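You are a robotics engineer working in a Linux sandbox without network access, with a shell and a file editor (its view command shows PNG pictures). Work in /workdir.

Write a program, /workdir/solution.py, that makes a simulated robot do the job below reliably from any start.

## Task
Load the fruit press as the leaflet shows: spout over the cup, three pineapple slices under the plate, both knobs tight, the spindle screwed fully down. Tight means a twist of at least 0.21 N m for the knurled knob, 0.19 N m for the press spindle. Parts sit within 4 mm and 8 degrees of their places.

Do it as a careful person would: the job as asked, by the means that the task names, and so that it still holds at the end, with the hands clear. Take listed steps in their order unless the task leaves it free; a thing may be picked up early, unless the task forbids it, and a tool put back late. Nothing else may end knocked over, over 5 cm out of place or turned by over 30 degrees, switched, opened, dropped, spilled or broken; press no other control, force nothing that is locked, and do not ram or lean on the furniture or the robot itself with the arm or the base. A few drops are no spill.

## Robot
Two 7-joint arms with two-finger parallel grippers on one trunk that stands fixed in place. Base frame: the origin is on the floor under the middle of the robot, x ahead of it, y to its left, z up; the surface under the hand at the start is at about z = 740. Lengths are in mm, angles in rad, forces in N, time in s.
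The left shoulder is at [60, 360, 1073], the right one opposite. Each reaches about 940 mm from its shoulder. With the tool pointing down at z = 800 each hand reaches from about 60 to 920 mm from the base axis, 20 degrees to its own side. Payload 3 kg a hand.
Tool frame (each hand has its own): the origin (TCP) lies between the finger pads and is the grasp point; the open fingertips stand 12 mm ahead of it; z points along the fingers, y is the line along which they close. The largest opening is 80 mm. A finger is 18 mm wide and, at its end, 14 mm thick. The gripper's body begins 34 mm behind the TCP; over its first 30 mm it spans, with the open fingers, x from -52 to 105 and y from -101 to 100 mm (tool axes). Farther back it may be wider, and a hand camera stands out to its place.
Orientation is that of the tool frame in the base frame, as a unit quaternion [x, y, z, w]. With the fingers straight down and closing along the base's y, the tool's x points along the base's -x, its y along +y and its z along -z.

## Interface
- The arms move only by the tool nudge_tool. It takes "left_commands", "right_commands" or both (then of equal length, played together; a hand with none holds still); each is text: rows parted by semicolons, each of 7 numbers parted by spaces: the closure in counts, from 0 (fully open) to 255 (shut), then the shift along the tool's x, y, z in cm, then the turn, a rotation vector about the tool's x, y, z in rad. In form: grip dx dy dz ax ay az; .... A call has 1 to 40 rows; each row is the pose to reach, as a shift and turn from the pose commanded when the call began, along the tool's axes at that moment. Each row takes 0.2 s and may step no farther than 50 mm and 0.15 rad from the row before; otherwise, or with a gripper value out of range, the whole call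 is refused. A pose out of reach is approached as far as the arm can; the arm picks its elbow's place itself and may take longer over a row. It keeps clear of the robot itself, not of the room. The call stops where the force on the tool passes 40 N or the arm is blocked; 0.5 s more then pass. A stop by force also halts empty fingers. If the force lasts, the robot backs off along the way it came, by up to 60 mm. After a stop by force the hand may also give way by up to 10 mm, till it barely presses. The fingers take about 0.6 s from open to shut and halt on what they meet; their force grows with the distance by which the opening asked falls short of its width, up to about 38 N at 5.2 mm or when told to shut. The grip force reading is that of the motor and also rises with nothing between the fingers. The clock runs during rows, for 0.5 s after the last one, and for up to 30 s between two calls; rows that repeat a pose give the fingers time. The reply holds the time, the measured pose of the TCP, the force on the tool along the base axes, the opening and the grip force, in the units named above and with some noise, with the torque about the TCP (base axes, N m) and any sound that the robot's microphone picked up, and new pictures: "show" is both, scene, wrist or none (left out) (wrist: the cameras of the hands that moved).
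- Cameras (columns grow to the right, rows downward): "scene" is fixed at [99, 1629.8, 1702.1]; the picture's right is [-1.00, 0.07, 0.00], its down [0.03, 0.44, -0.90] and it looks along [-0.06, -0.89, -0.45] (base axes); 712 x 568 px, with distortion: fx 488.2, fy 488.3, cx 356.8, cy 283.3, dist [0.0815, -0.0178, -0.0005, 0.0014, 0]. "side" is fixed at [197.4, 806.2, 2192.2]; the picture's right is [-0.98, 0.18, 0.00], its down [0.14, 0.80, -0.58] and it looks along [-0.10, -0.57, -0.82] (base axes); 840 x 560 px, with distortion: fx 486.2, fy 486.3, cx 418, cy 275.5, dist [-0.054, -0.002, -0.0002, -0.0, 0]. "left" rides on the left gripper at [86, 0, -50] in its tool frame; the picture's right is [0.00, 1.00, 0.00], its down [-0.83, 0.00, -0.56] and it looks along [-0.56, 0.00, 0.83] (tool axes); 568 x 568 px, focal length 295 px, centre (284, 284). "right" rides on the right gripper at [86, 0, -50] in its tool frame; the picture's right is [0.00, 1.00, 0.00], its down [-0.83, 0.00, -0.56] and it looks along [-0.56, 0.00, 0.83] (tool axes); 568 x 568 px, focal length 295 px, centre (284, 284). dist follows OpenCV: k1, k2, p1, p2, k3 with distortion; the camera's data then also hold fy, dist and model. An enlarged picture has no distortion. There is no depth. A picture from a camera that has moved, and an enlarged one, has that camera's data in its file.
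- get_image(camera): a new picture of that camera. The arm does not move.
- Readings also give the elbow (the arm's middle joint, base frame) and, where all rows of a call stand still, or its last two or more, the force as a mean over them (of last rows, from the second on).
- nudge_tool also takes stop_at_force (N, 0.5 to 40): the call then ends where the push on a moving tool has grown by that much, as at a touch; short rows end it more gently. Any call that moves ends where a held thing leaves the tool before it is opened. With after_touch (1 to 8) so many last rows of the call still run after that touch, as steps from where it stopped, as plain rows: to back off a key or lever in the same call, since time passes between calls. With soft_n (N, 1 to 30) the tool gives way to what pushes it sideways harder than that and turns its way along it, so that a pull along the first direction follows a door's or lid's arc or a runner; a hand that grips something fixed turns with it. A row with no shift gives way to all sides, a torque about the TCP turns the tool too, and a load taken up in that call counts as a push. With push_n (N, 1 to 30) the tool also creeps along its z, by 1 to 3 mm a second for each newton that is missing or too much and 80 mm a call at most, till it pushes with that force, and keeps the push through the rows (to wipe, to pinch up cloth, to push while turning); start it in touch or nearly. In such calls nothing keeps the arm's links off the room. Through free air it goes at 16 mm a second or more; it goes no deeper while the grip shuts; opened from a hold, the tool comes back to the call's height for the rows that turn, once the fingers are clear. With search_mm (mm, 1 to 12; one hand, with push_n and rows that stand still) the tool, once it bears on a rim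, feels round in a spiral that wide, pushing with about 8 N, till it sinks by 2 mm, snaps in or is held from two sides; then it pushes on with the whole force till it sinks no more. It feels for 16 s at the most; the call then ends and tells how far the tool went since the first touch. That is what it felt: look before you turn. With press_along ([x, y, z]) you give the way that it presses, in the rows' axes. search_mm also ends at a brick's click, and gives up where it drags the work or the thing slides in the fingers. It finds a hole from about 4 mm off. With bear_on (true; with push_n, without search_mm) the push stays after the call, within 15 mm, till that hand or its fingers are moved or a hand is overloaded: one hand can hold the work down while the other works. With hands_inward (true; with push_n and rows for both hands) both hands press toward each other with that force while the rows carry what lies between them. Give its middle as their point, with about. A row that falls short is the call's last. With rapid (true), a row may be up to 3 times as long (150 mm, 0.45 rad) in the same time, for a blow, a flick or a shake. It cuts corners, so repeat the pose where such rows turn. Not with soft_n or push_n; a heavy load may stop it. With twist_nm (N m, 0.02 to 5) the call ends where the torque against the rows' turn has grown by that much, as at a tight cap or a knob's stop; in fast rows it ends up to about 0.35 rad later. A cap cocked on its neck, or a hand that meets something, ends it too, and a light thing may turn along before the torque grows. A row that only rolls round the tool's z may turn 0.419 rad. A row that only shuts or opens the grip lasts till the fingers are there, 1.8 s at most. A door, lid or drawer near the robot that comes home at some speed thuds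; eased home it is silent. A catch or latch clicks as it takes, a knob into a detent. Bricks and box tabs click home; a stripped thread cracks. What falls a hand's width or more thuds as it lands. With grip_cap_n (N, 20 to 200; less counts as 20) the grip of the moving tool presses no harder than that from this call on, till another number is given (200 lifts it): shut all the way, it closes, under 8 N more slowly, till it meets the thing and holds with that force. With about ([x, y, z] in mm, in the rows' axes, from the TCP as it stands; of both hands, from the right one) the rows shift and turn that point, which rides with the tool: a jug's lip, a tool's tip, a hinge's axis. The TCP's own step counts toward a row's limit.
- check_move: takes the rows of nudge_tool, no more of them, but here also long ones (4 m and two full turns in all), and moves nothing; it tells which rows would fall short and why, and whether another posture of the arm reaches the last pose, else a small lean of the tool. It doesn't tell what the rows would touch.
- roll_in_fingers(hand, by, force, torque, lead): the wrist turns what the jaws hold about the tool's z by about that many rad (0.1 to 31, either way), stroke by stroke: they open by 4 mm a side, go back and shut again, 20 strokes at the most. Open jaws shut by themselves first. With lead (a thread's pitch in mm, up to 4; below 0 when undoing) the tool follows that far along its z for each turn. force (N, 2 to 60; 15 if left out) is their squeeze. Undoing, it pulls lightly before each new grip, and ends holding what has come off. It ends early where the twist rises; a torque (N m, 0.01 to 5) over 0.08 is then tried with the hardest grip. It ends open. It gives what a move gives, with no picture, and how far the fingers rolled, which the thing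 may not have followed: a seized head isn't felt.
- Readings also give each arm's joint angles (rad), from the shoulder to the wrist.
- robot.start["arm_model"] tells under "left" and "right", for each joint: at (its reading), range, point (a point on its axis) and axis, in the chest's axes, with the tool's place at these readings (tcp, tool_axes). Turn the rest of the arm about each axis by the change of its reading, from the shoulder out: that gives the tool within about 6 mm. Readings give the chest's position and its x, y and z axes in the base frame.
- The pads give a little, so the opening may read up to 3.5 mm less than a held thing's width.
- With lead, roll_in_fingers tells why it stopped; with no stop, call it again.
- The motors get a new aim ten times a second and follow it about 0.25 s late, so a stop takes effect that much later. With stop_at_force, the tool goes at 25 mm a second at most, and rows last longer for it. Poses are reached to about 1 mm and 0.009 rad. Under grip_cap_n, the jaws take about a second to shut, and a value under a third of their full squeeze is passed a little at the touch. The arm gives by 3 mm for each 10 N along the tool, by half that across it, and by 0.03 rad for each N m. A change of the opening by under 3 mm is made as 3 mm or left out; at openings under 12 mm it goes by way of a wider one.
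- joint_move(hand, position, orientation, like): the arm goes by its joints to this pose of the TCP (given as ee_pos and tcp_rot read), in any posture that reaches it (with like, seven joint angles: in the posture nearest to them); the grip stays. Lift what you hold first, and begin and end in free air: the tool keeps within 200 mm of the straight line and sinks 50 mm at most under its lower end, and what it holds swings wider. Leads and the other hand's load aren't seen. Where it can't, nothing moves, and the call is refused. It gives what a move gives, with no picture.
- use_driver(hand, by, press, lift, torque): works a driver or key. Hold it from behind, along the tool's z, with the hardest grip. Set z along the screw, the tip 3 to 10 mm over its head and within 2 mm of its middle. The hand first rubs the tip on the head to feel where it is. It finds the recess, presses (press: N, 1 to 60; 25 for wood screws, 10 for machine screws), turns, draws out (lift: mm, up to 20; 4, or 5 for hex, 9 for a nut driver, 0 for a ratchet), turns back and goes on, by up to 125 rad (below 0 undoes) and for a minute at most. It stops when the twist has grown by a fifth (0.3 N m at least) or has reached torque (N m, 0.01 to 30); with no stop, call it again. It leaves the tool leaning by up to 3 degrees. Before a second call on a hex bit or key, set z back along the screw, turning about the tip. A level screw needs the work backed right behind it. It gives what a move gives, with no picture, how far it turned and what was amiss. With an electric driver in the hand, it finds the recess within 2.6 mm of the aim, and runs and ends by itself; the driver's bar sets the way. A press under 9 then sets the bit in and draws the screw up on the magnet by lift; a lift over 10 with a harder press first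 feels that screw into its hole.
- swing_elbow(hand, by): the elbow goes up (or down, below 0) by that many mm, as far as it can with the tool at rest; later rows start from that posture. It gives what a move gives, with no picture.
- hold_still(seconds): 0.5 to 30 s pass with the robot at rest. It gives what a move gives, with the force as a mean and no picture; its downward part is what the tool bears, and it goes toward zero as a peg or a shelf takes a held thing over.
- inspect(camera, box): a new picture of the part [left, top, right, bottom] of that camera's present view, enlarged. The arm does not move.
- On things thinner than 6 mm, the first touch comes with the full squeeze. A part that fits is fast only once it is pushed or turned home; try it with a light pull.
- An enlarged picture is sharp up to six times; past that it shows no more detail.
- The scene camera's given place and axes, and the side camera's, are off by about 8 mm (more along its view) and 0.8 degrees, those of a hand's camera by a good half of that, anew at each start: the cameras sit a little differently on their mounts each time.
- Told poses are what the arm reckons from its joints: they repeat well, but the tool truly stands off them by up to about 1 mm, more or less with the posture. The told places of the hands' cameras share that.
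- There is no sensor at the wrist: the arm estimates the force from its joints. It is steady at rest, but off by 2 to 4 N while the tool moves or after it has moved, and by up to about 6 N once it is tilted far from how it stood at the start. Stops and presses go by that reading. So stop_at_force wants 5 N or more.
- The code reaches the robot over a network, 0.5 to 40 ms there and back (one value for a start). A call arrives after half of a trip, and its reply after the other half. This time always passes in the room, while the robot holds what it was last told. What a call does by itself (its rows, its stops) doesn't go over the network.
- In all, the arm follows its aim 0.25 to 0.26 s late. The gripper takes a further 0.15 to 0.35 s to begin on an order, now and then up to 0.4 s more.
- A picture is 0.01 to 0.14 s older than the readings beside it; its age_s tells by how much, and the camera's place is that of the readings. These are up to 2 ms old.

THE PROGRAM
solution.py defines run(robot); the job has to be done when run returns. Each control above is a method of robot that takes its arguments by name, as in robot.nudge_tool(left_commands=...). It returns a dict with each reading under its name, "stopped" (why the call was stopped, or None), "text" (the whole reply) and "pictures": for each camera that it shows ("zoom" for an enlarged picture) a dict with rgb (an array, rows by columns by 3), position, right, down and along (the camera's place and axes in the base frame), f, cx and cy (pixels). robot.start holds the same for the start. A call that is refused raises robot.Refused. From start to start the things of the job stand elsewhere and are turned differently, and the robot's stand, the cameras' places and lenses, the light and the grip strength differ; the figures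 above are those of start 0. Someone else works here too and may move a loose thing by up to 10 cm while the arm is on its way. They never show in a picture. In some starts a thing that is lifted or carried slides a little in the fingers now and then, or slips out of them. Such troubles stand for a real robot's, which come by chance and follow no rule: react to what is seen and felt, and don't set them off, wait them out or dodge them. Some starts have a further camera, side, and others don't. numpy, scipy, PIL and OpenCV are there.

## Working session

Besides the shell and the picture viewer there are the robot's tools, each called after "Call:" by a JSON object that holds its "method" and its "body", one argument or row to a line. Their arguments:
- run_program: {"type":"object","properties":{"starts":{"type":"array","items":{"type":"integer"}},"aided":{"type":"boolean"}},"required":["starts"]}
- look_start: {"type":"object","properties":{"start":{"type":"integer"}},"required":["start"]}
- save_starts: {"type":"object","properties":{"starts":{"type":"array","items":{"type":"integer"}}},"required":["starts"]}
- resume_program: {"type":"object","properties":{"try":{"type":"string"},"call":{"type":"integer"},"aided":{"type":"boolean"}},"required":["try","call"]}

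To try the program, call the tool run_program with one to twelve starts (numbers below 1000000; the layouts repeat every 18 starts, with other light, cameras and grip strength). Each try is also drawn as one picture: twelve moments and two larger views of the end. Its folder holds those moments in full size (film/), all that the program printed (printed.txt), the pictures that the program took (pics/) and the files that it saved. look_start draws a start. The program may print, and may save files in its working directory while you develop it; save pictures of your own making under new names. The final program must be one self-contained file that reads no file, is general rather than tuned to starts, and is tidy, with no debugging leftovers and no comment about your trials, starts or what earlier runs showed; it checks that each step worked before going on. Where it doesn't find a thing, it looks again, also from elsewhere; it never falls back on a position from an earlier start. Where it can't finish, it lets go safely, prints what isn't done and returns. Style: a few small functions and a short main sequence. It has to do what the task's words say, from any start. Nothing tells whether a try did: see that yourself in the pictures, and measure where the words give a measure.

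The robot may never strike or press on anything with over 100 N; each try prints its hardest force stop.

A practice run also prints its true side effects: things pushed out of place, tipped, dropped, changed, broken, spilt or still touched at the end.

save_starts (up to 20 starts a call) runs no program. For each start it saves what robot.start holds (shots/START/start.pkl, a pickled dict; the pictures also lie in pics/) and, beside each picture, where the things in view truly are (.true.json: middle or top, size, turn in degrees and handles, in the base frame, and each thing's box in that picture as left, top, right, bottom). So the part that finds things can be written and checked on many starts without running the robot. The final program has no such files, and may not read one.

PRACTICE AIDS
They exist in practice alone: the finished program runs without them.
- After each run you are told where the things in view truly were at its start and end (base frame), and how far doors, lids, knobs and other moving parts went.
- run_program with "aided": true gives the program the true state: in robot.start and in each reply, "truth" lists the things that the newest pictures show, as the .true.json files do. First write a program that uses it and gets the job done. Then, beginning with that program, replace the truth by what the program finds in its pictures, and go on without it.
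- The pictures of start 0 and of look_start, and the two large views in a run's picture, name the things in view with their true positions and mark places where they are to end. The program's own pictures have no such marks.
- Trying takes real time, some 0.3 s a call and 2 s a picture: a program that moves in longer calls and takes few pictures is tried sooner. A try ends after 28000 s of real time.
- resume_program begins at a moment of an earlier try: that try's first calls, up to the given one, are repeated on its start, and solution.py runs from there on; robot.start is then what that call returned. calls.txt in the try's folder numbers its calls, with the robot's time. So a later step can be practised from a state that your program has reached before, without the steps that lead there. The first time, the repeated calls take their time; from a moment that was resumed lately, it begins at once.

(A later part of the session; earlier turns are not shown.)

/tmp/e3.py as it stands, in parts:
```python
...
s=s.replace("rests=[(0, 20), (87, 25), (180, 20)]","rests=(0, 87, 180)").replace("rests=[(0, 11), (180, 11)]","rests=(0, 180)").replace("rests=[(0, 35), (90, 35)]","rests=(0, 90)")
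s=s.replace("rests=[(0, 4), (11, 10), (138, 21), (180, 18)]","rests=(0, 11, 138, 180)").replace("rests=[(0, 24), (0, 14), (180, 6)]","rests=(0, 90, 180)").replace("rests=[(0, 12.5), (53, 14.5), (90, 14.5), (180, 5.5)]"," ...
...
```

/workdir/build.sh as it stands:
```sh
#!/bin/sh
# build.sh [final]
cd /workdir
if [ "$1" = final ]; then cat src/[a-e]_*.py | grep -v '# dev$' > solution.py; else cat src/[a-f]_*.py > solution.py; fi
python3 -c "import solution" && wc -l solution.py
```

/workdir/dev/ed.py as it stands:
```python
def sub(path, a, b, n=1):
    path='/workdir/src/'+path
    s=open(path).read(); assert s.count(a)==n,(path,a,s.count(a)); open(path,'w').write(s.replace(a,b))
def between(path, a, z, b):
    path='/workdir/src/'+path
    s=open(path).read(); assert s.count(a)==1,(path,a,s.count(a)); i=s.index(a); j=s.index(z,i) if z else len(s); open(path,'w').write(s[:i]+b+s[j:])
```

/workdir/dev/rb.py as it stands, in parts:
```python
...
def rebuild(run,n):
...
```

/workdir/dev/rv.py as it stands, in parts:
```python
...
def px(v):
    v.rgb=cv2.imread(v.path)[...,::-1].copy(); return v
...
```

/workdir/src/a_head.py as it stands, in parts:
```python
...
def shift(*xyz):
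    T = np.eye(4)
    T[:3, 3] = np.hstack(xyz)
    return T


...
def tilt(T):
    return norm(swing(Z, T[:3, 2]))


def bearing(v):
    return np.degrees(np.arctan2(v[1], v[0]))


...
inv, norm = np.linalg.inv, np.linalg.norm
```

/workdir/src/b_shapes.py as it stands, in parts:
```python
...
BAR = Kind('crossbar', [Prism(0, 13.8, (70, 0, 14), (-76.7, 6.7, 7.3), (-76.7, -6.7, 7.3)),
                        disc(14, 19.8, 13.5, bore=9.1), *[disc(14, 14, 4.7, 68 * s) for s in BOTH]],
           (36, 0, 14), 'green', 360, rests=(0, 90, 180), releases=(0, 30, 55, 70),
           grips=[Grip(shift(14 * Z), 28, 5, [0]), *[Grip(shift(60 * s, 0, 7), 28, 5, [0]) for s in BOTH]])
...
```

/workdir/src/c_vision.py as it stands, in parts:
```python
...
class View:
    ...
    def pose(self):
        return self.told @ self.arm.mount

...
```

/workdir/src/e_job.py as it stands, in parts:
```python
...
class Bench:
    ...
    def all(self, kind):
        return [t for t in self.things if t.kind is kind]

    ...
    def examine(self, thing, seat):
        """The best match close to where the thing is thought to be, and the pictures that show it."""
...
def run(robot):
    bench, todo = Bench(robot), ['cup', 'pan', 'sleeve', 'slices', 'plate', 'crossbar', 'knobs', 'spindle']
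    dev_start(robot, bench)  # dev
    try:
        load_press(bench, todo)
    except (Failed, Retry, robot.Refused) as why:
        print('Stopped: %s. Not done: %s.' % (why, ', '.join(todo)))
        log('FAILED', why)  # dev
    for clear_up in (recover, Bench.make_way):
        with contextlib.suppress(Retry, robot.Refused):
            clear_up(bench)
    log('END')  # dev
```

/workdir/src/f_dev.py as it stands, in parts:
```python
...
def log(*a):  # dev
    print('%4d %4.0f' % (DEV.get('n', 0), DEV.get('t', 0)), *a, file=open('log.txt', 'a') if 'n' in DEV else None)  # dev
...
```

Call:
{"method": "run_program", "body": {
  "starts": [116,117,118,119,120,121,122,123],
  "aided": true
}}

```text
start 116: the program crashed; ended at 436 s after 294 calls; force stops 0; side effects: none; picture: runs/032_start116/film.png
truly, at the start (base frame, mm): fruit press frame middle [600.0, -50.0, 829.0], turned -90.0 degrees; juice cup middle [681.0, 295.0, 764.0], turned -43.0 degrees; spouted juice pan middle [647.0, 157.0, 755.0], turned -90.0 degrees; perforated sleeve middle [672.0, 384.0, 775.0], turned -87.0 degrees; pineapple slice middle [557.0, 292.0, 752.0], turned -157.0 degrees; pineapple slice middle [366.0, 317.0, 748.0], turned -103.0 degrees; pineapple slice middle [538.0, 129.0, 752.0], turned 10.0 degrees; press plate middle [532.0, -451.0, 757.0], turned -123.0 degrees; press crossbar middle [596.0, -309.0, 770.0], turned -92.0 degrees; knurled knob middle [720.0, -191.0, 751.0], turned -62.0 degrees; knurled knob middle [433.0, -400.0, 749.0], turned 178.0 degrees; press spindle middle [544.0, -205.0, 765.0], turned 88.0 degrees; press parts board middle [596.0, -309.0, 765.0], turned -92.0 degrees; fruit press leaflet middle [871.0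, -66.0, 873.0], turned -91.0 degrees; red press tray middle [610.0, 215.0, 745.0], turned -90.0 degrees
truly, at the end (base frame, mm): fruit press frame middle [600.0, -50.0, 829.0], turned -90.0 degrees; juice cup middle [538.0, -50.0, 772.0], turned -19.0 degrees; spouted juice pan middle [616.0, -49.0, 807.0], turned -90.0 degrees; perforated sleeve middle [631.0, -49.0, 835.0], turned -123.0 degrees; pineapple slice middle [632.0, -47.0, 829.0], turned -174.0 degrees; pineapple slice middle [630.0, -52.0, 846.0], turned -111.0 degrees; pineapple slice middle [632.0, -52.0, 812.0], turned -10.0 degrees; press plate middle [532.0, -451.0, 757.0], turned -123.0 degrees; press crossbar middle [596.0, -309.0, 770.0], turned -92.0 degrees; knurled knob middle [720.0, -191.0, 751.0], turned -62.0 degrees; knurled knob middle [433.0, -400.0, 749.0], turned 178.0 degrees; press spindle middle [544.0, -205.0, 765.0], turned 88.0 degrees; press parts board middle [596.0, -309.0, 765.0], turned -92.0 degrees
Traceback (most recent call last):
  File "solution.py", line 1496, in run
    load_press(bench, todo)
    ~~~~~~~~~~^^^^^^^^^^^^^
  File "solution.py", line 1483, in load_press
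    install(bench, *bench.all(kind), seat)
    ~~~~~~~^^^^^^^^^^^^^^^^^^^^^^^^^^^^^^^
  File "solution.py", line 1435, in install
    attempts(bench, kind.name, step)
    ~~~~~~~~^^^^^^^^^^^^^^^^^^^^^^^^
  File "solution.py", line 1390, in attempts
    if step():
       ~~~~^^
  File "solution.py", line 1408, in step
    bench.locate(thing, seat)
    ~~~~~~~~~~~~^^^^^^^^^^^^^
  File "solution.py", line 1009, in locate
    best, views = self.examine(thing, seat)
                  ~~~~~~~~~~~~^^^^^^^^^^^^^
  File "solution.py", line 995, in examine
    found = [refine(found[0], views, others, self.table, fallen)]
             ~~~~~~^^^^^^^^^^^^^^^^^^^^^^^^^^^^^^^^^^^^^^^^^^^^^
  File "solution.py", line 487, in refine
    for reaches in [(4, 3, 2, 2, 1.5), (3, 2, 1.4)] * fallen + [(1.4, 1)]:
                   ~~~~~~~~~~~~~~~~~~~~~~~~~~~~~~~~~^~~~~~~~
TypeError: can't multiply sequence by non-int of type 'numpy.bool'

start 117: the program crashed; ended at 656 s after 443 calls; force stops 0; side effects: none; picture: runs/032_start117/film.png
truly, at the start (base frame, mm): fruit press frame middle [604.0, -150.0, 829.0], turned -90.0 degrees; juice cup middle [673.0, 269.0, 760.0], turned -114.0 degrees; spouted juice pan middle [647.0, 57.0, 755.0], turned -90.0 degrees; perforated sleeve middle [685.0, 165.0, 779.0], turned -90.0 degrees; pineapple slice middle [555.0, 195.0, 752.0], turned 100.0 degrees; pineapple slice middle [577.0, 285.0, 748.0], turned 169.0 degrees; pineapple slice middle [528.0, 60.0, 752.0], turned -16.0 degrees; press plate middle [434.0, -446.0, 751.0], turned -147.0 degrees; press crossbar middle [618.0, -404.0, 770.0], turned -84.0 degrees; knurled knob middle [524.0, -373.0, 759.0], turned 154.0 degrees; knurled knob middle [563.0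, -525.0, 759.0], turned -128.0 degrees; press spindle middle [671.0, -351.0, 767.0], turned -131.0 degrees; red press tray middle [610.0, 115.0, 745.0], turned -90.0 degrees; press parts board middle [618.0, -404.0, 765.0], turned -84.0 degrees; fruit press leaflet middle [864.0, -168.0, 873.0], turned -91.0 degrees
truly, at the end (base frame, mm): fruit press frame middle [604.0, -150.0, 829.0], turned -90.0 degrees; juice cup middle [541.0, -149.0, 772.0], turned -91.0 degrees; spouted juice pan middle [620.0, -150.0, 807.0], turned -90.0 degrees; perforated sleeve middle [635.0, -151.0, 835.0], turned -94.0 degrees; pineapple slice middle [633.0, -150.0, 829.0], turned 93.0 degrees; pineapple slice middle [634.0, -150.0, 846.0], turned 162.0 degrees; pineapple slice middle [634.0, -151.0, 812.0], turned -40.0 degrees; press plate middle [636.0, -152.0, 866.0], turned -124.0 degrees; press crossbar middle [618.0, -404.0, 770.0], turned -84.0 degrees; knurled knob middle [524.0, -373.0, 759.0], turned 154.0 degrees; knurled knob middle [563.0, -525.0, 759.0], turned -128.0 degrees; press spindle middle [671.0, -351.0, 767.0], turned -131.0 degrees; press parts board middle [618.0, -404.0, 765.0], turned -84.0 degrees; fruit press leaflet middle [864.0, -168.0, 873.0], turned -91.0 degrees
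sleeve: stopped in row 5 (left hand): the held thing left the tool; the commanded pose is now the measured one; trying again
slice: it is not where it was; trying again
Traceback (most recent call last):
  File "solution.py", line 1496, in run
    load_press(bench, todo)
    ~~~~~~~~~~^^^^^^^^^^^^^
  File "solution.py", line 1483, in load_press
    install(bench, *bench.all(kind), seat)
    ~~~~~~~^^^^^^^^^^^^^^^^^^^^^^^^^^^^^^^
  File "solution.py", line 1435, in install
    attempts(bench, kind.name, step)
    ~~~~~~~~^^^^^^^^^^^^^^^^^^^^^^^^
  File "solution.py", line 1390, in attempts
    if step():
       ~~~~^^
  File "solution.py", line 1408, in step
    bench.locate(thing, seat)
    ~~~~~~~~~~~~^^^^^^^^^^^^^
  File "solution.py", line 1009, in locate
    best, views = self.examine(thing, seat)
                  ~~~~~~~~~~~~^^^^^^^^^^^^^
  File "solution.py", line 995, in examine
    found = [refine(found[0], views, others, self.table, fallen)]
             ~~~~~~^^^^^^^^^^^^^^^^^^^^^^^^^^^^^^^^^^^^^^^^^^^^^
  File "solution.py", line 487, in refine
    for reaches in [(4, 3, 2, 2, 1.5), (3, 2, 1.4)] * fallen + [(1.4, 1)]:
                   ~~~~~~~~~~~~~~~~~~~~~~~~~~~~~~~~~^~~~~~~~
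TypeError: can't multiply sequence by non-int of type 'numpy.bool'

start 118: the program crashed; ended at 539 s after 352 calls; force stops 0; side effects: none; picture: runs/032_start118/film.png
truly, at the start (base frame, mm): fruit press frame middle [667.0, -109.0, 829.0], turned -83.0 degrees; juice cup middle [677.0, 331.0, 760.0], turned -55.0 degrees; spouted juice pan middle [700.0, 105.0, 755.0], turned -90.0 degrees; perforated sleeve middle [738.0, 212.0, 779.0], turned -90.0 degrees; pineapple slice middle [584.0, 168.0, 752.0], turned 5.0 degrees; pineapple slice middle [478.0, 153.0, 748.0], turned -93.0 degrees; pineapple slice middle [591.0, 77.0, 752.0], turned 10.0 degrees; press plate middle [502.0, -347.0, 751.0], turned -4.0 degrees; press crossbar middle [650.0, -355.0, 770.0], turned -90.0 degrees; knurled knob middle [754.0, -260.0, 759.0], turned -163.0 degrees; knurled knob middle [578.0, -350.0, 759.0], turned 107.0 degrees; press spindle middle [809.0, -347.0, 757.0], turned 1.0 degrees; red press tray middle [663.0, 163.0, 745.0], turned -90.0 degrees; press parts board middle [650.0, -355.0, 765.0], turned -90.0 degrees
truly, at the end (base frame, mm): fruit press frame middle [667.0, -109.0, 829.0], turned -83.0 degrees; juice cup middle [604.0, -115.0, 772.0], turned -31.0 degrees; spouted juice pan middle [682.0, -107.0, 807.0], turned -84.0 degrees; perforated sleeve middle [697.0, -106.0, 835.0], turned -89.0 degrees; pineapple slice middle [698.0, -105.0, 829.0], turned 3.0 degrees; pineapple slice middle [697.0, -106.0, 846.0], turned -124.0 degrees; pineapple slice middle [698.0, -106.0, 812.0], turned -11.0 degrees; press plate middle [697.0, -106.0, 866.0], turned 10.0 degrees; press crossbar middle [650.0, -355.0,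 770.0], turned -90.0 degrees; knurled knob middle [754.0, -260.0, 759.0], turned -163.0 degrees; knurled knob middle [578.0, -350.0, 759.0], turned 107.0 degrees; press spindle middle [809.0, -347.0, 757.0], turned 1.0 degrees; press parts board middle [650.0, -355.0, 765.0], turned -90.0 degrees; fruit press leaflet middle [922.0, -160.0, 873.0], turned -88.0 degrees
Traceback (most recent call last):
  File "solution.py", line 1496, in run
    load_press(bench, todo)
    ~~~~~~~~~~^^^^^^^^^^^^^
  File "solution.py", line 1483, in load_press
    install(bench, *bench.all(kind), seat)
    ~~~~~~~^^^^^^^^^^^^^^^^^^^^^^^^^^^^^^^
  File "solution.py", line 1435, in install
    attempts(bench, kind.name, step)
    ~~~~~~~~^^^^^^^^^^^^^^^^^^^^^^^^
  File "solution.py", line 1390, in attempts
    if step():
       ~~~~^^
  File "solution.py", line 1408, in step
    bench.locate(thing, seat)
    ~~~~~~~~~~~~^^^^^^^^^^^^^
  File "solution.py", line 1009, in locate
    best, views = self.examine(thing, seat)
                  ~~~~~~~~~~~~^^^^^^^^^^^^^
  File "solution.py", line 995, in examine
    found = [refine(found[0], views, others, self.table, fallen)]
             ~~~~~~^^^^^^^^^^^^^^^^^^^^^^^^^^^^^^^^^^^^^^^^^^^^^
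  File "solution.py", line 487, in refine
    for reaches in [(4, 3, 2, 2, 1.5), (3, 2, 1.4)] * fallen + [(1.4, 1)]:
                   ~~~~~~~~~~~~~~~~~~~~~~~~~~~~~~~~~^~~~~~~~
TypeError: can't multiply sequence by non-int of type 'numpy.bool'

start 119: the program crashed; ended at 562 s after 374 calls; force stops 0; side effects: none; picture: runs/032_start119/film.png
truly, at the start (base frame, mm): fruit press frame middle [724.0, -106.0, 829.0], turned -89.0 degrees; juice cup middle [735.0, 244.0, 764.0], turned -85.0 degrees; spouted juice pan middle [771.0, 99.0, 755.0], turned -85.0 degrees; perforated sleeve middle [798.0, 210.0, 779.0], turned -85.0 degrees; pineapple slice middle [656.0, 212.0, 752.0], turned 125.0 degrees; pineapple slice middle [522.0, 188.0, 748.0], turned 126.0 degrees; pineapple slice middle [664.0, 61.0, 752.0], turned 15.0 degrees; press plate middle [607.0, -352.0, 761.0], turned 175.0 degrees; press crossbar middle [700.0, -355.0, 770.0], turned -90.0 degrees; knurled knob middle [786.0, -249.0, 759.0], turned -118.0 degrees; knurled knob middle [588.0, -502.0, 749.0], turned 60.0 degrees; press spindle middle [763.0, -464.0, 762.0], turned 113.0 degrees; red press tray middle [728.0, 153.0, 745.0], turned -85.0 degrees; press parts board middle [700.0, -355.0, 765.0], turned -90.0 degrees
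truly, at the end (base frame, mm): fruit press frame middle [724.0, -106.0, 829.0], turned -89.0 degrees; juice cup middle [662.0, -108.0, 772.0], turned -57.0 degrees; spouted juice pan middle [740.0, -106.0, 807.0], turned -88.0 degrees; perforated sleeve middle [754.0, -107.0, 835.0], turned -126.0 degrees; pineapple slice middle [755.0, -105.0, 829.0], turned 129.0 degrees; pineapple slice middle [754.0, -105.0, 846.0], turned 104.0 degrees; pineapple slice middle [755.0, -107.0, 812.0], turned 7.0 degrees; press plate middle [754.0, -107.0, 866.0], turned -158.0 degrees; press crossbar middle [700.0, -355.0, 770.0], turned -90.0 degrees; knurled knob middle [786.0, -249.0, 759.0], turned -118.0 degrees; knurled knob middle [588.0, -502.0, 749.0], turned 60.0 degrees; press spindle middle [763.0, -464.0, 762.0], turned 113.0 degrees; press parts board middle [700.0, -355.0, 765.0], turned -90.0 degrees; fruit press leaflet middle [975.0, -130.0, 873.0], turned -91.0 degrees
Traceback (most recent call last):
  File "solution.py", line 1496, in run
    load_press(bench, todo)
    ~~~~~~~~~~^^^^^^^^^^^^^
  File "solution.py", line 1483, in load_press
    install(bench, *bench.all(kind), seat)
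    ~~~~~~~^^^^^^^^^^^^^^^^^^^^^^^^^^^^^^^
  File "solution.py", line 1435, in install
    attempts(bench, kind.name, step)
    ~~~~~~~~^^^^^^^^^^^^^^^^^^^^^^^^
  File "solution.py", line 1390, in attempts
    if step():
       ~~~~^^
  File "solution.py", line 1408, in step
    bench.locate(thing, seat)
    ~~~~~~~~~~~~^^^^^^^^^^^^^
  File "solution.py", line 1009, in locate
    best, views = self.examine(thing, seat)
                  ~~~~~~~~~~~~^^^^^^^^^^^^^
  File "solution.py", line 995, in examine
    found = [refine(found[0], views, others, self.table, fallen)]
             ~~~~~~^^^^^^^^^^^^^^^^^^^^^^^^^^^^^^^^^^^^^^^^^^^^^
  File "solution.py", line 487, in refine
    for reaches in [(4, 3, 2, 2, 1.5), (3, 2, 1.4)] * fallen + [(1.4, 1)]:
                   ~~~~~~~~~~~~~~~~~~~~~~~~~~~~~~~~~^~~~~~~~
TypeError: can't multiply sequence by non-int of type 'numpy.bool'

start 120: the program crashed; ended at 518 s after 344 calls; force stops 0; side effects: none; picture: runs/032_start120/film.png
truly, at the start (base frame, mm): fruit press frame middle [587.0, -56.0, 829.0], turned 91.0 degrees; juice cup middle [588.0, 301.0, 764.0], turned -67.0 degrees; spouted juice pan middle [647.0, 157.0, 755.0], turned -90.0 degrees; perforated sleeve middle [685.0, 265.0, 779.0], turned -90.0 degrees; pineapple slice middle [427.0, 336.0, 748.0], turned -46.0 degrees; pineapple slice middle [372.0, 190.0, 748.0], turned -31.0 degrees; pineapple slice middle [522.0, 134.0, 752.0], turned 70.0 degrees; press plate middle [501.0, -323.0, 761.0], turned -43.0 degrees; press crossbar middle [600.0, -305.0, 770.0], turned -90.0 degrees; knurled knob middle [479.0, -195.0, 751.0], turned 38.0 degrees; knurled knob middle [455.0, -425.0, 749.0], turned -100.0 degrees; press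 spindle middle [661.0, -235.0, 767.0], turned 154.0 degrees; red press tray middle [610.0, 215.0, 745.0], turned -90.0 degrees; press parts board middle [600.0, -305.0, 765.0], turned -90.0 degrees; fruit press leaflet middle [867.0, -81.0, 873.0], turned -90.0 degrees
truly, at the end (base frame, mm): fruit press frame middle [587.0, -56.0, 829.0], turned 91.0 degrees; juice cup middle [650.0, -55.0, 772.0], turned -30.0 degrees; spouted juice pan middle [572.0, -57.0, 807.0], turned 91.0 degrees; perforated sleeve middle [558.0, -57.0, 835.0], turned -107.0 degrees; pineapple slice middle [557.0, -59.0, 846.0], turned -93.0 degrees; pineapple slice middle [557.0, -58.0, 829.0], turned -47.0 degrees; pineapple slice middle [559.0, -56.0, 812.0], turned 46.0 degrees; press plate middle [559.0, -57.0, 866.0], turned -10.0 degrees; press crossbar middle [600.0, -305.0, 770.0], turned -90.0 degrees; knurled knob middle [479.0, -195.0, 751.0], turned 38.0 degrees; knurled knob middle [455.0, -425.0, 749.0], turned -100.0 degrees; press spindle middle [659.0, -239.0, 767.0], turned -172.0 degrees; press parts board middle [600.0, -305.0, 765.0], turned -90.0 degrees; fruit press leaflet middle [867.0, -81.0, 873.0], turned -90.0 degrees
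Traceback (most recent call last):
  File "solution.py", line 1496, in run
    load_press(bench, todo)
    ~~~~~~~~~~^^^^^^^^^^^^^
  File "solution.py", line 1483, in load_press
    install(bench, *bench.all(kind), seat)
    ~~~~~~~^^^^^^^^^^^^^^^^^^^^^^^^^^^^^^^
  File "solution.py", line 1435, in install
    attempts(bench, kind.name, step)
    ~~~~~~~~^^^^^^^^^^^^^^^^^^^^^^^^
  File "solution.py", line 1390, in attempts
    if step():
       ~~~~^^
  File "solution.py", line 1408, in step
    bench.locate(thing, seat)
    ~~~~~~~~~~~~^^^^^^^^^^^^^
  File "solution.py", line 1009, in locate
    best, views = self.examine(thing, seat)
                  ~~~~~~~~~~~~^^^^^^^^^^^^^
  File "solution.py", line 995, in examine
    found = [refine(found[0], views, others, self.table, fallen)]
             ~~~~~~^^^^^^^^^^^^^^^^^^^^^^^^^^^^^^^^^^^^^^^^^^^^^
  File "solution.py", line 487, in refine
    for reaches in [(4, 3, 2, 2, 1.5), (3, 2, 1.4)] * fallen + [(1.4, 1)]:
                   ~~~~~~~~~~~~~~~~~~~~~~~~~~~~~~~~~^~~~~~~~
TypeError: can't multiply sequence by non-int of type 'numpy.bool'

start 121: the program crashed; ended at 546 s after 350 calls; force stops 0; side effects: none; picture: runs/032_start121/film.png
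truly, at the start (base frame, mm): fruit press frame middle [609.0, -6.0, 829.0], turned -96.0 degrees; juice cup middle [679.0, 364.0, 764.0], turned -85.0 degrees; spouted juice pan middle [714.0, 218.0, 755.0], turned -85.0 degrees; perforated sleeve middle [742.0, 329.0, 779.0], turned -85.0 degrees; pineapple slice middle [589.0, 433.0, 748.0], turned 129.0 degrees; pineapple slice middle [491.0, 272.0, 748.0], turned -56.0 degrees; pineapple slice middle [608.0, 181.0, 752.0], turned 15.0 degrees; press plate middle [484.0, -289.0, 751.0], turned 50.0 degrees; press crossbar middle [632.0, -260.0, 770.0], turned -86.0 degrees; knurled knob middle [559.0, -204.0, 759.0], turned -48.0 degrees; knurled knob middle [556.0, -404.0, 754.0], turned -5.0 degrees; press spindle middle [715.0, -204.0, 762.0], turned 175.0 degrees; red press tray middle [672.0, 272.0, 745.0], turned -85.0 degrees; press parts board middle [632.0, -260.0, 765.0], turned -86.0 degrees
truly, at the end (base frame, mm): fruit press frame middle [609.0, -6.0, 829.0], turned -96.0 degrees; juice cup middle [548.0, 1.0, 772.0], turned -69.0 degrees; spouted juice pan middle [624.0, -8.0, 807.0], turned -96.0 degrees; perforated sleeve middle [639.0, -10.0, 835.0], turned -115.0 degrees; pineapple slice middle [639.0, -9.0, 846.0], turned 110.0 degrees; pineapple slice middle [638.0, -9.0, 829.0], turned -83.0 degrees; pineapple slice middle [639.0, -9.0, 812.0], turned 4.0 degrees; press plate middle [640.0, -10.0, 866.0], turned 75.0 degrees; press crossbar middle [632.0, -260.0, 770.0], turned -86.0 degrees; knurled knob middle [559.0, -204.0, 759.0], turned -48.0 degrees; knurled knob middle [556.0, -404.0, 754.0], turned -5.0 degrees; press spindle middle [715.0, -204.0, 762.0], turned 175.0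 degrees; press parts board middle [632.0, -260.0, 765.0], turned -86.0 degrees; fruit press leaflet middle [925.0, -5.0, 873.0], turned -92.0 degrees
Traceback (most recent call last):
  File "solution.py", line 1496, in run
    load_press(bench, todo)
    ~~~~~~~~~~^^^^^^^^^^^^^
  File "solution.py", line 1483, in load_press
    install(bench, *bench.all(kind), seat)
    ~~~~~~~^^^^^^^^^^^^^^^^^^^^^^^^^^^^^^^
  File "solution.py", line 1435, in install
    attempts(bench, kind.name, step)
    ~~~~~~~~^^^^^^^^^^^^^^^^^^^^^^^^
  File "solution.py", line 1390, in attempts
    if step():
       ~~~~^^
  File "solution.py", line 1408, in step
    bench.locate(thing, seat)
    ~~~~~~~~~~~~^^^^^^^^^^^^^
  File "solution.py", line 1009, in locate
    best, views = self.examine(thing, seat)
                  ~~~~~~~~~~~~^^^^^^^^^^^^^
  File "solution.py", line 995, in examine
    found = [refine(found[0], views, others, self.table, fallen)]
             ~~~~~~^^^^^^^^^^^^^^^^^^^^^^^^^^^^^^^^^^^^^^^^^^^^^
  File "solution.py", line 487, in refine
    for reaches in [(4, 3, 2, 2, 1.5), (3, 2, 1.4)] * fallen + [(1.4, 1)]:
                   ~~~~~~~~~~~~~~~~~~~~~~~~~~~~~~~~~^~~~~~~~
TypeError: can't multiply sequence by non-int of type 'numpy.bool'

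start 122: the program crashed; ended at 490 s after 330 calls; force stops 0; side effects: none; picture: runs/032_start122/film.png
truly, at the start (base frame, mm): fruit press frame middle [674.0, -93.0, 829.0], turned -97.0 degrees; juice cup middle [698.0, 266.0, 764.0], turned -91.0 degrees; spouted juice pan middle [717.0, 117.0, 755.0], turned -91.0 degrees; perforated sleeve middle [757.0, 224.0, 779.0], turned -91.0 degrees; pineapple slice middle [596.0, 274.0, 752.0], turned 137.0 degrees; pineapple slice middle [414.0, 132.0, 748.0], turned 151.0 degrees; pineapple slice middle [607.0, 92.0, 752.0], turned 9.0 degrees; press plate middle [507.0, -454.0, 751.0], turned 169.0 degrees; press crossbar middle [656.0, -354.0, 770.0], turned -91.0 degrees; knurled knob middle [717.0, -274.0, 759.0], turned -94.0 degrees; knurled knob middle [629.0, -522.0, 749.0], turned 73.0 degrees; press spindle middle [602.0, -257.0, 766.0], turned 50.0 degrees; red press tray middle [681.0, 176.0, 745.0], turned -91.0 degrees; press parts board middle [656.0, -354.0, 765.0], turned -91.0 degrees
truly, at the end (base frame, mm): fruit press frame middle [674.0, -93.0, 829.0], turned -97.0 degrees; juice cup middle [613.0, -85.0, 772.0], turned -77.0 degrees; spouted juice pan middle [690.0, -94.0, 807.0], turned -97.0 degrees; perforated sleeve middle [704.0, -97.0, 835.0], turned -119.0 degrees; pineapple slice middle [704.0, -98.0, 846.0], turned 139.0 degrees; pineapple slice middle [706.0, -97.0, 829.0], turned 125.0 degrees; pineapple slice middle [705.0, -97.0, 812.0], turned 10.0 degrees; press plate middle [705.0, -98.0, 866.0], turned -155.0 degrees; press crossbar middle [656.0, -354.0, 770.0], turned -91.0 degrees; knurled knob middle [717.0, -274.0, 759.0],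 turned -94.0 degrees; knurled knob middle [629.0, -522.0, 749.0], turned 73.0 degrees; press spindle middle [602.0, -257.0, 766.0], turned 50.0 degrees; press parts board middle [656.0, -354.0, 765.0], turned -91.0 degrees; fruit press leaflet middle [906.0, -210.0, 873.0], turned -90.0 degrees
Traceback (most recent call last):
  File "solution.py", line 1496, in run
    load_press(bench, todo)
    ~~~~~~~~~~^^^^^^^^^^^^^
  File "solution.py", line 1483, in load_press
    install(bench, *bench.all(kind), seat)
    ~~~~~~~^^^^^^^^^^^^^^^^^^^^^^^^^^^^^^^
  File "solution.py", line 1435, in install
    attempts(bench, kind.name, step)
    ~~~~~~~~^^^^^^^^^^^^^^^^^^^^^^^^
  File "solution.py", line 1390, in attempts
    if step():
       ~~~~^^
  File "solution.py", line 1408, in step
    bench.locate(thing, seat)
    ~~~~~~~~~~~~^^^^^^^^^^^^^
  File "solution.py", line 1009, in locate
    best, views = self.examine(thing, seat)
                  ~~~~~~~~~~~~^^^^^^^^^^^^^
  File "solution.py", line 995, in examine
    found = [refine(found[0], views, others, self.table, fallen)]
             ~~~~~~^^^^^^^^^^^^^^^^^^^^^^^^^^^^^^^^^^^^^^^^^^^^^
  File "solution.py", line 487, in refine
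    for reaches in [(4, 3, 2, 2, 1.5), (3, 2, 1.4)] * fallen + [(1.4, 1)]:
                   ~~~~~~~~~~~~~~~~~~~~~~~~~~~~~~~~~^~~~~~~~
TypeError: can't multiply sequence by non-int of type 'numpy.bool'

start 123: the program crashed; ended at 454 s after 296 calls; force stops 0; side effects: none; picture: runs/032_start123/film.png
truly, at the start (base frame, mm): fruit press frame middle [618.0, -1.0, 829.0], turned -84.0 degrees; juice cup middle [658.0, 419.0, 760.0], turned -115.0 degrees; spouted juice pan middle [669.0, 200.0, 755.0], turned -90.0 degrees; perforated sleeve middle [707.0, 308.0, 779.0], turned -90.0 degrees; pineapple slice middle [560.0, 344.0, 752.0], turned -90.0 degrees; pineapple slice middle [560.0, 258.0, 752.0], turned -40.0 degrees; pineapple slice middle [559.0, 172.0, 752.0], turned 10.0 degrees; press plate middle [461.0, -295.0, 757.0], turned -14.0 degrees; press crossbar middle [600.0, -255.0, 770.0], turned -90.0 degrees; knurled knob middle [538.0, -195.0, 759.0], turned -104.0 degrees; knurled knob middle [469.0, -411.0, 749.0], turned -124.0 degrees; press spindle middle [692.0, -304.0, 767.0], turned 68.0 degrees; red press tray middle [632.0, 258.0, 745.0], turned -90.0 degrees; fruit press leaflet middle [878.0, -20.0, 873.0], turned -90.0 degrees; press parts board middle [600.0, -255.0, 765.0], turned -90.0 degrees
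truly, at the end (base frame, mm): fruit press frame middle [618.0, -1.0, 829.0], turned -84.0 degrees; juice cup middle [556.0, -7.0, 772.0], turned -98.0 degrees; spouted juice pan middle [633.0, 1.0, 807.0], turned -84.0 degrees; perforated sleeve middle [648.0, 2.0, 835.0], turned -113.0 degrees; pineapple slice middle [647.0, 3.0, 846.0], turned -116.0 degrees; pineapple slice middle [649.0, 3.0, 829.0], turned -54.0 degrees; pineapple slice middle [648.0, 3.0, 812.0], turned 11.0 degrees; press plate middle [461.0, -295.0, 757.0], turned -14.0 degrees; press crossbar middle [600.0, -255.0, 770.0], turned -90.0 degrees; knurled knob middle [538.0, -195.0, 759.0], turned -104.0 degrees; knurled knob middle [469.0, -411.0, 749.0], turned -124.0 degrees; press spindle middle [692.0, -304.0, 767.0], turned 68.0 degrees; press parts board middle [600.0, -255.0, 765.0], turned -90.0 degrees
Traceback (most recent call last):
  File "solution.py", line 1496, in run
    load_press(bench, todo)
    ~~~~~~~~~~^^^^^^^^^^^^^
  File "solution.py", line 1483, in load_press
    install(bench, *bench.all(kind), seat)
    ~~~~~~~^^^^^^^^^^^^^^^^^^^^^^^^^^^^^^^
  File "solution.py", line 1435, in install
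    attempts(bench, kind.name, step)
    ~~~~~~~~^^^^^^^^^^^^^^^^^^^^^^^^
  File "solution.py", line 1390, in attempts
    if step():
       ~~~~^^
  File "solution.py", line 1408, in step
    bench.locate(thing, seat)
    ~~~~~~~~~~~~^^^^^^^^^^^^^
  File "solution.py", line 1009, in locate
    best, views = self.examine(thing, seat)
                  ~~~~~~~~~~~~^^^^^^^^^^^^^
  File "solution.py", line 995, in examine
    found = [refine(found[0], views, others, self.table, fallen)]
             ~~~~~~^^^^^^^^^^^^^^^^^^^^^^^^^^^^^^^^^^^^^^^^^^^^^
  File "solution.py", line 487, in refine
    for reaches in [(4, 3, 2, 2, 1.5), (3, 2, 1.4)] * fallen + [(1.4, 1)]:
                   ~~~~~~~~~~~~~~~~~~~~~~~~~~~~~~~~~^~~~~~~~
TypeError: can't multiply sequence by non-int of type 'numpy.bool'
```

```bash
cd /workdir/dev && python3 - <<'EOF'
from ed import *
sub('c_vision.py', """        for reaches in [(4, 3, 2, 2, 1.5), (3, 2, 1.4)] * fallen + [(1.4, 1)]:
""", """        for reaches in [(4, 3, 2, 2, 1.5), (3, 2, 1.4), (1.4, 1)][0 if fallen else 2:]:
""")
sub('e_job.py', """    except (Failed, Retry, robot.Refused) as why:
        print('Stopped: %s. Not done: %s.' % (why, ', '.join(todo)))
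""", """    except Exception as why:
        print('Stopped: %s. Not done: %s.' % (why, ', '.join(todo)))
        __import__('traceback').print_exc()  # dev
""")
EOF
cat > t30.py <<'EOF'
from rb import *
# examine() offline on every logged close look of a run
for run in sys.argv[1:]:
    b,V=rebuild(run,10**6); slab=[t for t in b.things if t.kind.name=='leaflet']; out=[]
    for line in open(f'/workdir/runs/{run}/log.txt'):
        w=line.split()
        if w[2]!='track' or w[3]=='frame': continue
        n=int(w[0]); vs=[px(v) for v in V if v.n<=n][-2:]
        b.things=slab+vs[-1].things; kind=KINDS[{'crossbar':'crossbar'}.get(w[3],w[3])]
        key=np.array(line.split('[')[1].split(']')[0].split(),float)
        t=min(b.all(kind),key=lambda t:norm(t.key-key)); b.views_of=lambda *a:vs
        best,_=b.examine(t,shift(0,0,152) if kind is BAR else None)
        if kind is BAR:
            tr=[x for v in vs for x in v.d['truth'] if 'crossbar' in x['name']]
            out.append((n,round(float(best.score),2),int(tilt(best.pose)),int((bearing(best.pose[:3,0])-tr[-1]['yaw']+180)%360-180)))
    print(run,out,flush=True)
EOF
(OMP_NUM_THREADS=1 python3 t30.py 029_start110 029_start108 2>&1 | grep -v track > /tmp/a.txt &  OMP_NUM_THREADS=1 python3 t30.py 029_start112 029_start111 2>&1 | grep -v track > /tmp/b.txt; wait; cat /tmp/a.txt /tmp/b.txt)
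```

```text
029_start110 [(347, 0.85, 0, 0), (377, 0.08, 1, 3), (385, 0.87, 0, 0), (563, 0.51, 148, 1), (570, 0.88, 0, 0), (595, 0.87, 1, 0), (609, 0.01, 0, -179), (617, 0.88, 0, 0), (643, 0.88, 0, 0), (669, 0.87, 1, 0), (695, 0.87, 0, 0), (720, 0.87, 1, 0), (747, 0.87, 1, 0)]
029_start108 [(423, 0.82, 0, 0), (455, 0.88, 0, 0)]
029_start112 [(354, 0.87, 0, 0), (385, 0.12, 1, 171), (391, 0.73, 90, 0), (523, 0.04, 120, 42), (529, 0.83, 89, 0), (685, -0.05, 145, 60), (691, 0.83, 89, 0), (834, -0.05, 145, 60), (840, 0.83, 89, -179), (996, -0.04, 143, 59), (1002, 0.83, 89, 179), (1151, 0.04, 178, -157), (1159, 0.91, 0, 0), (1206, 0.89, 0, 0)]
029_start111 [(392, 0.86, 0, 0), (419, 0.11, 1, -179), (425, 0.86, 0, 0), (484, 0.86, 0, 0)]
```

```bash
cd /workdir && ./build.sh && cp solution.py dev/sol_033.py
```

```text
1556 solution.py
```

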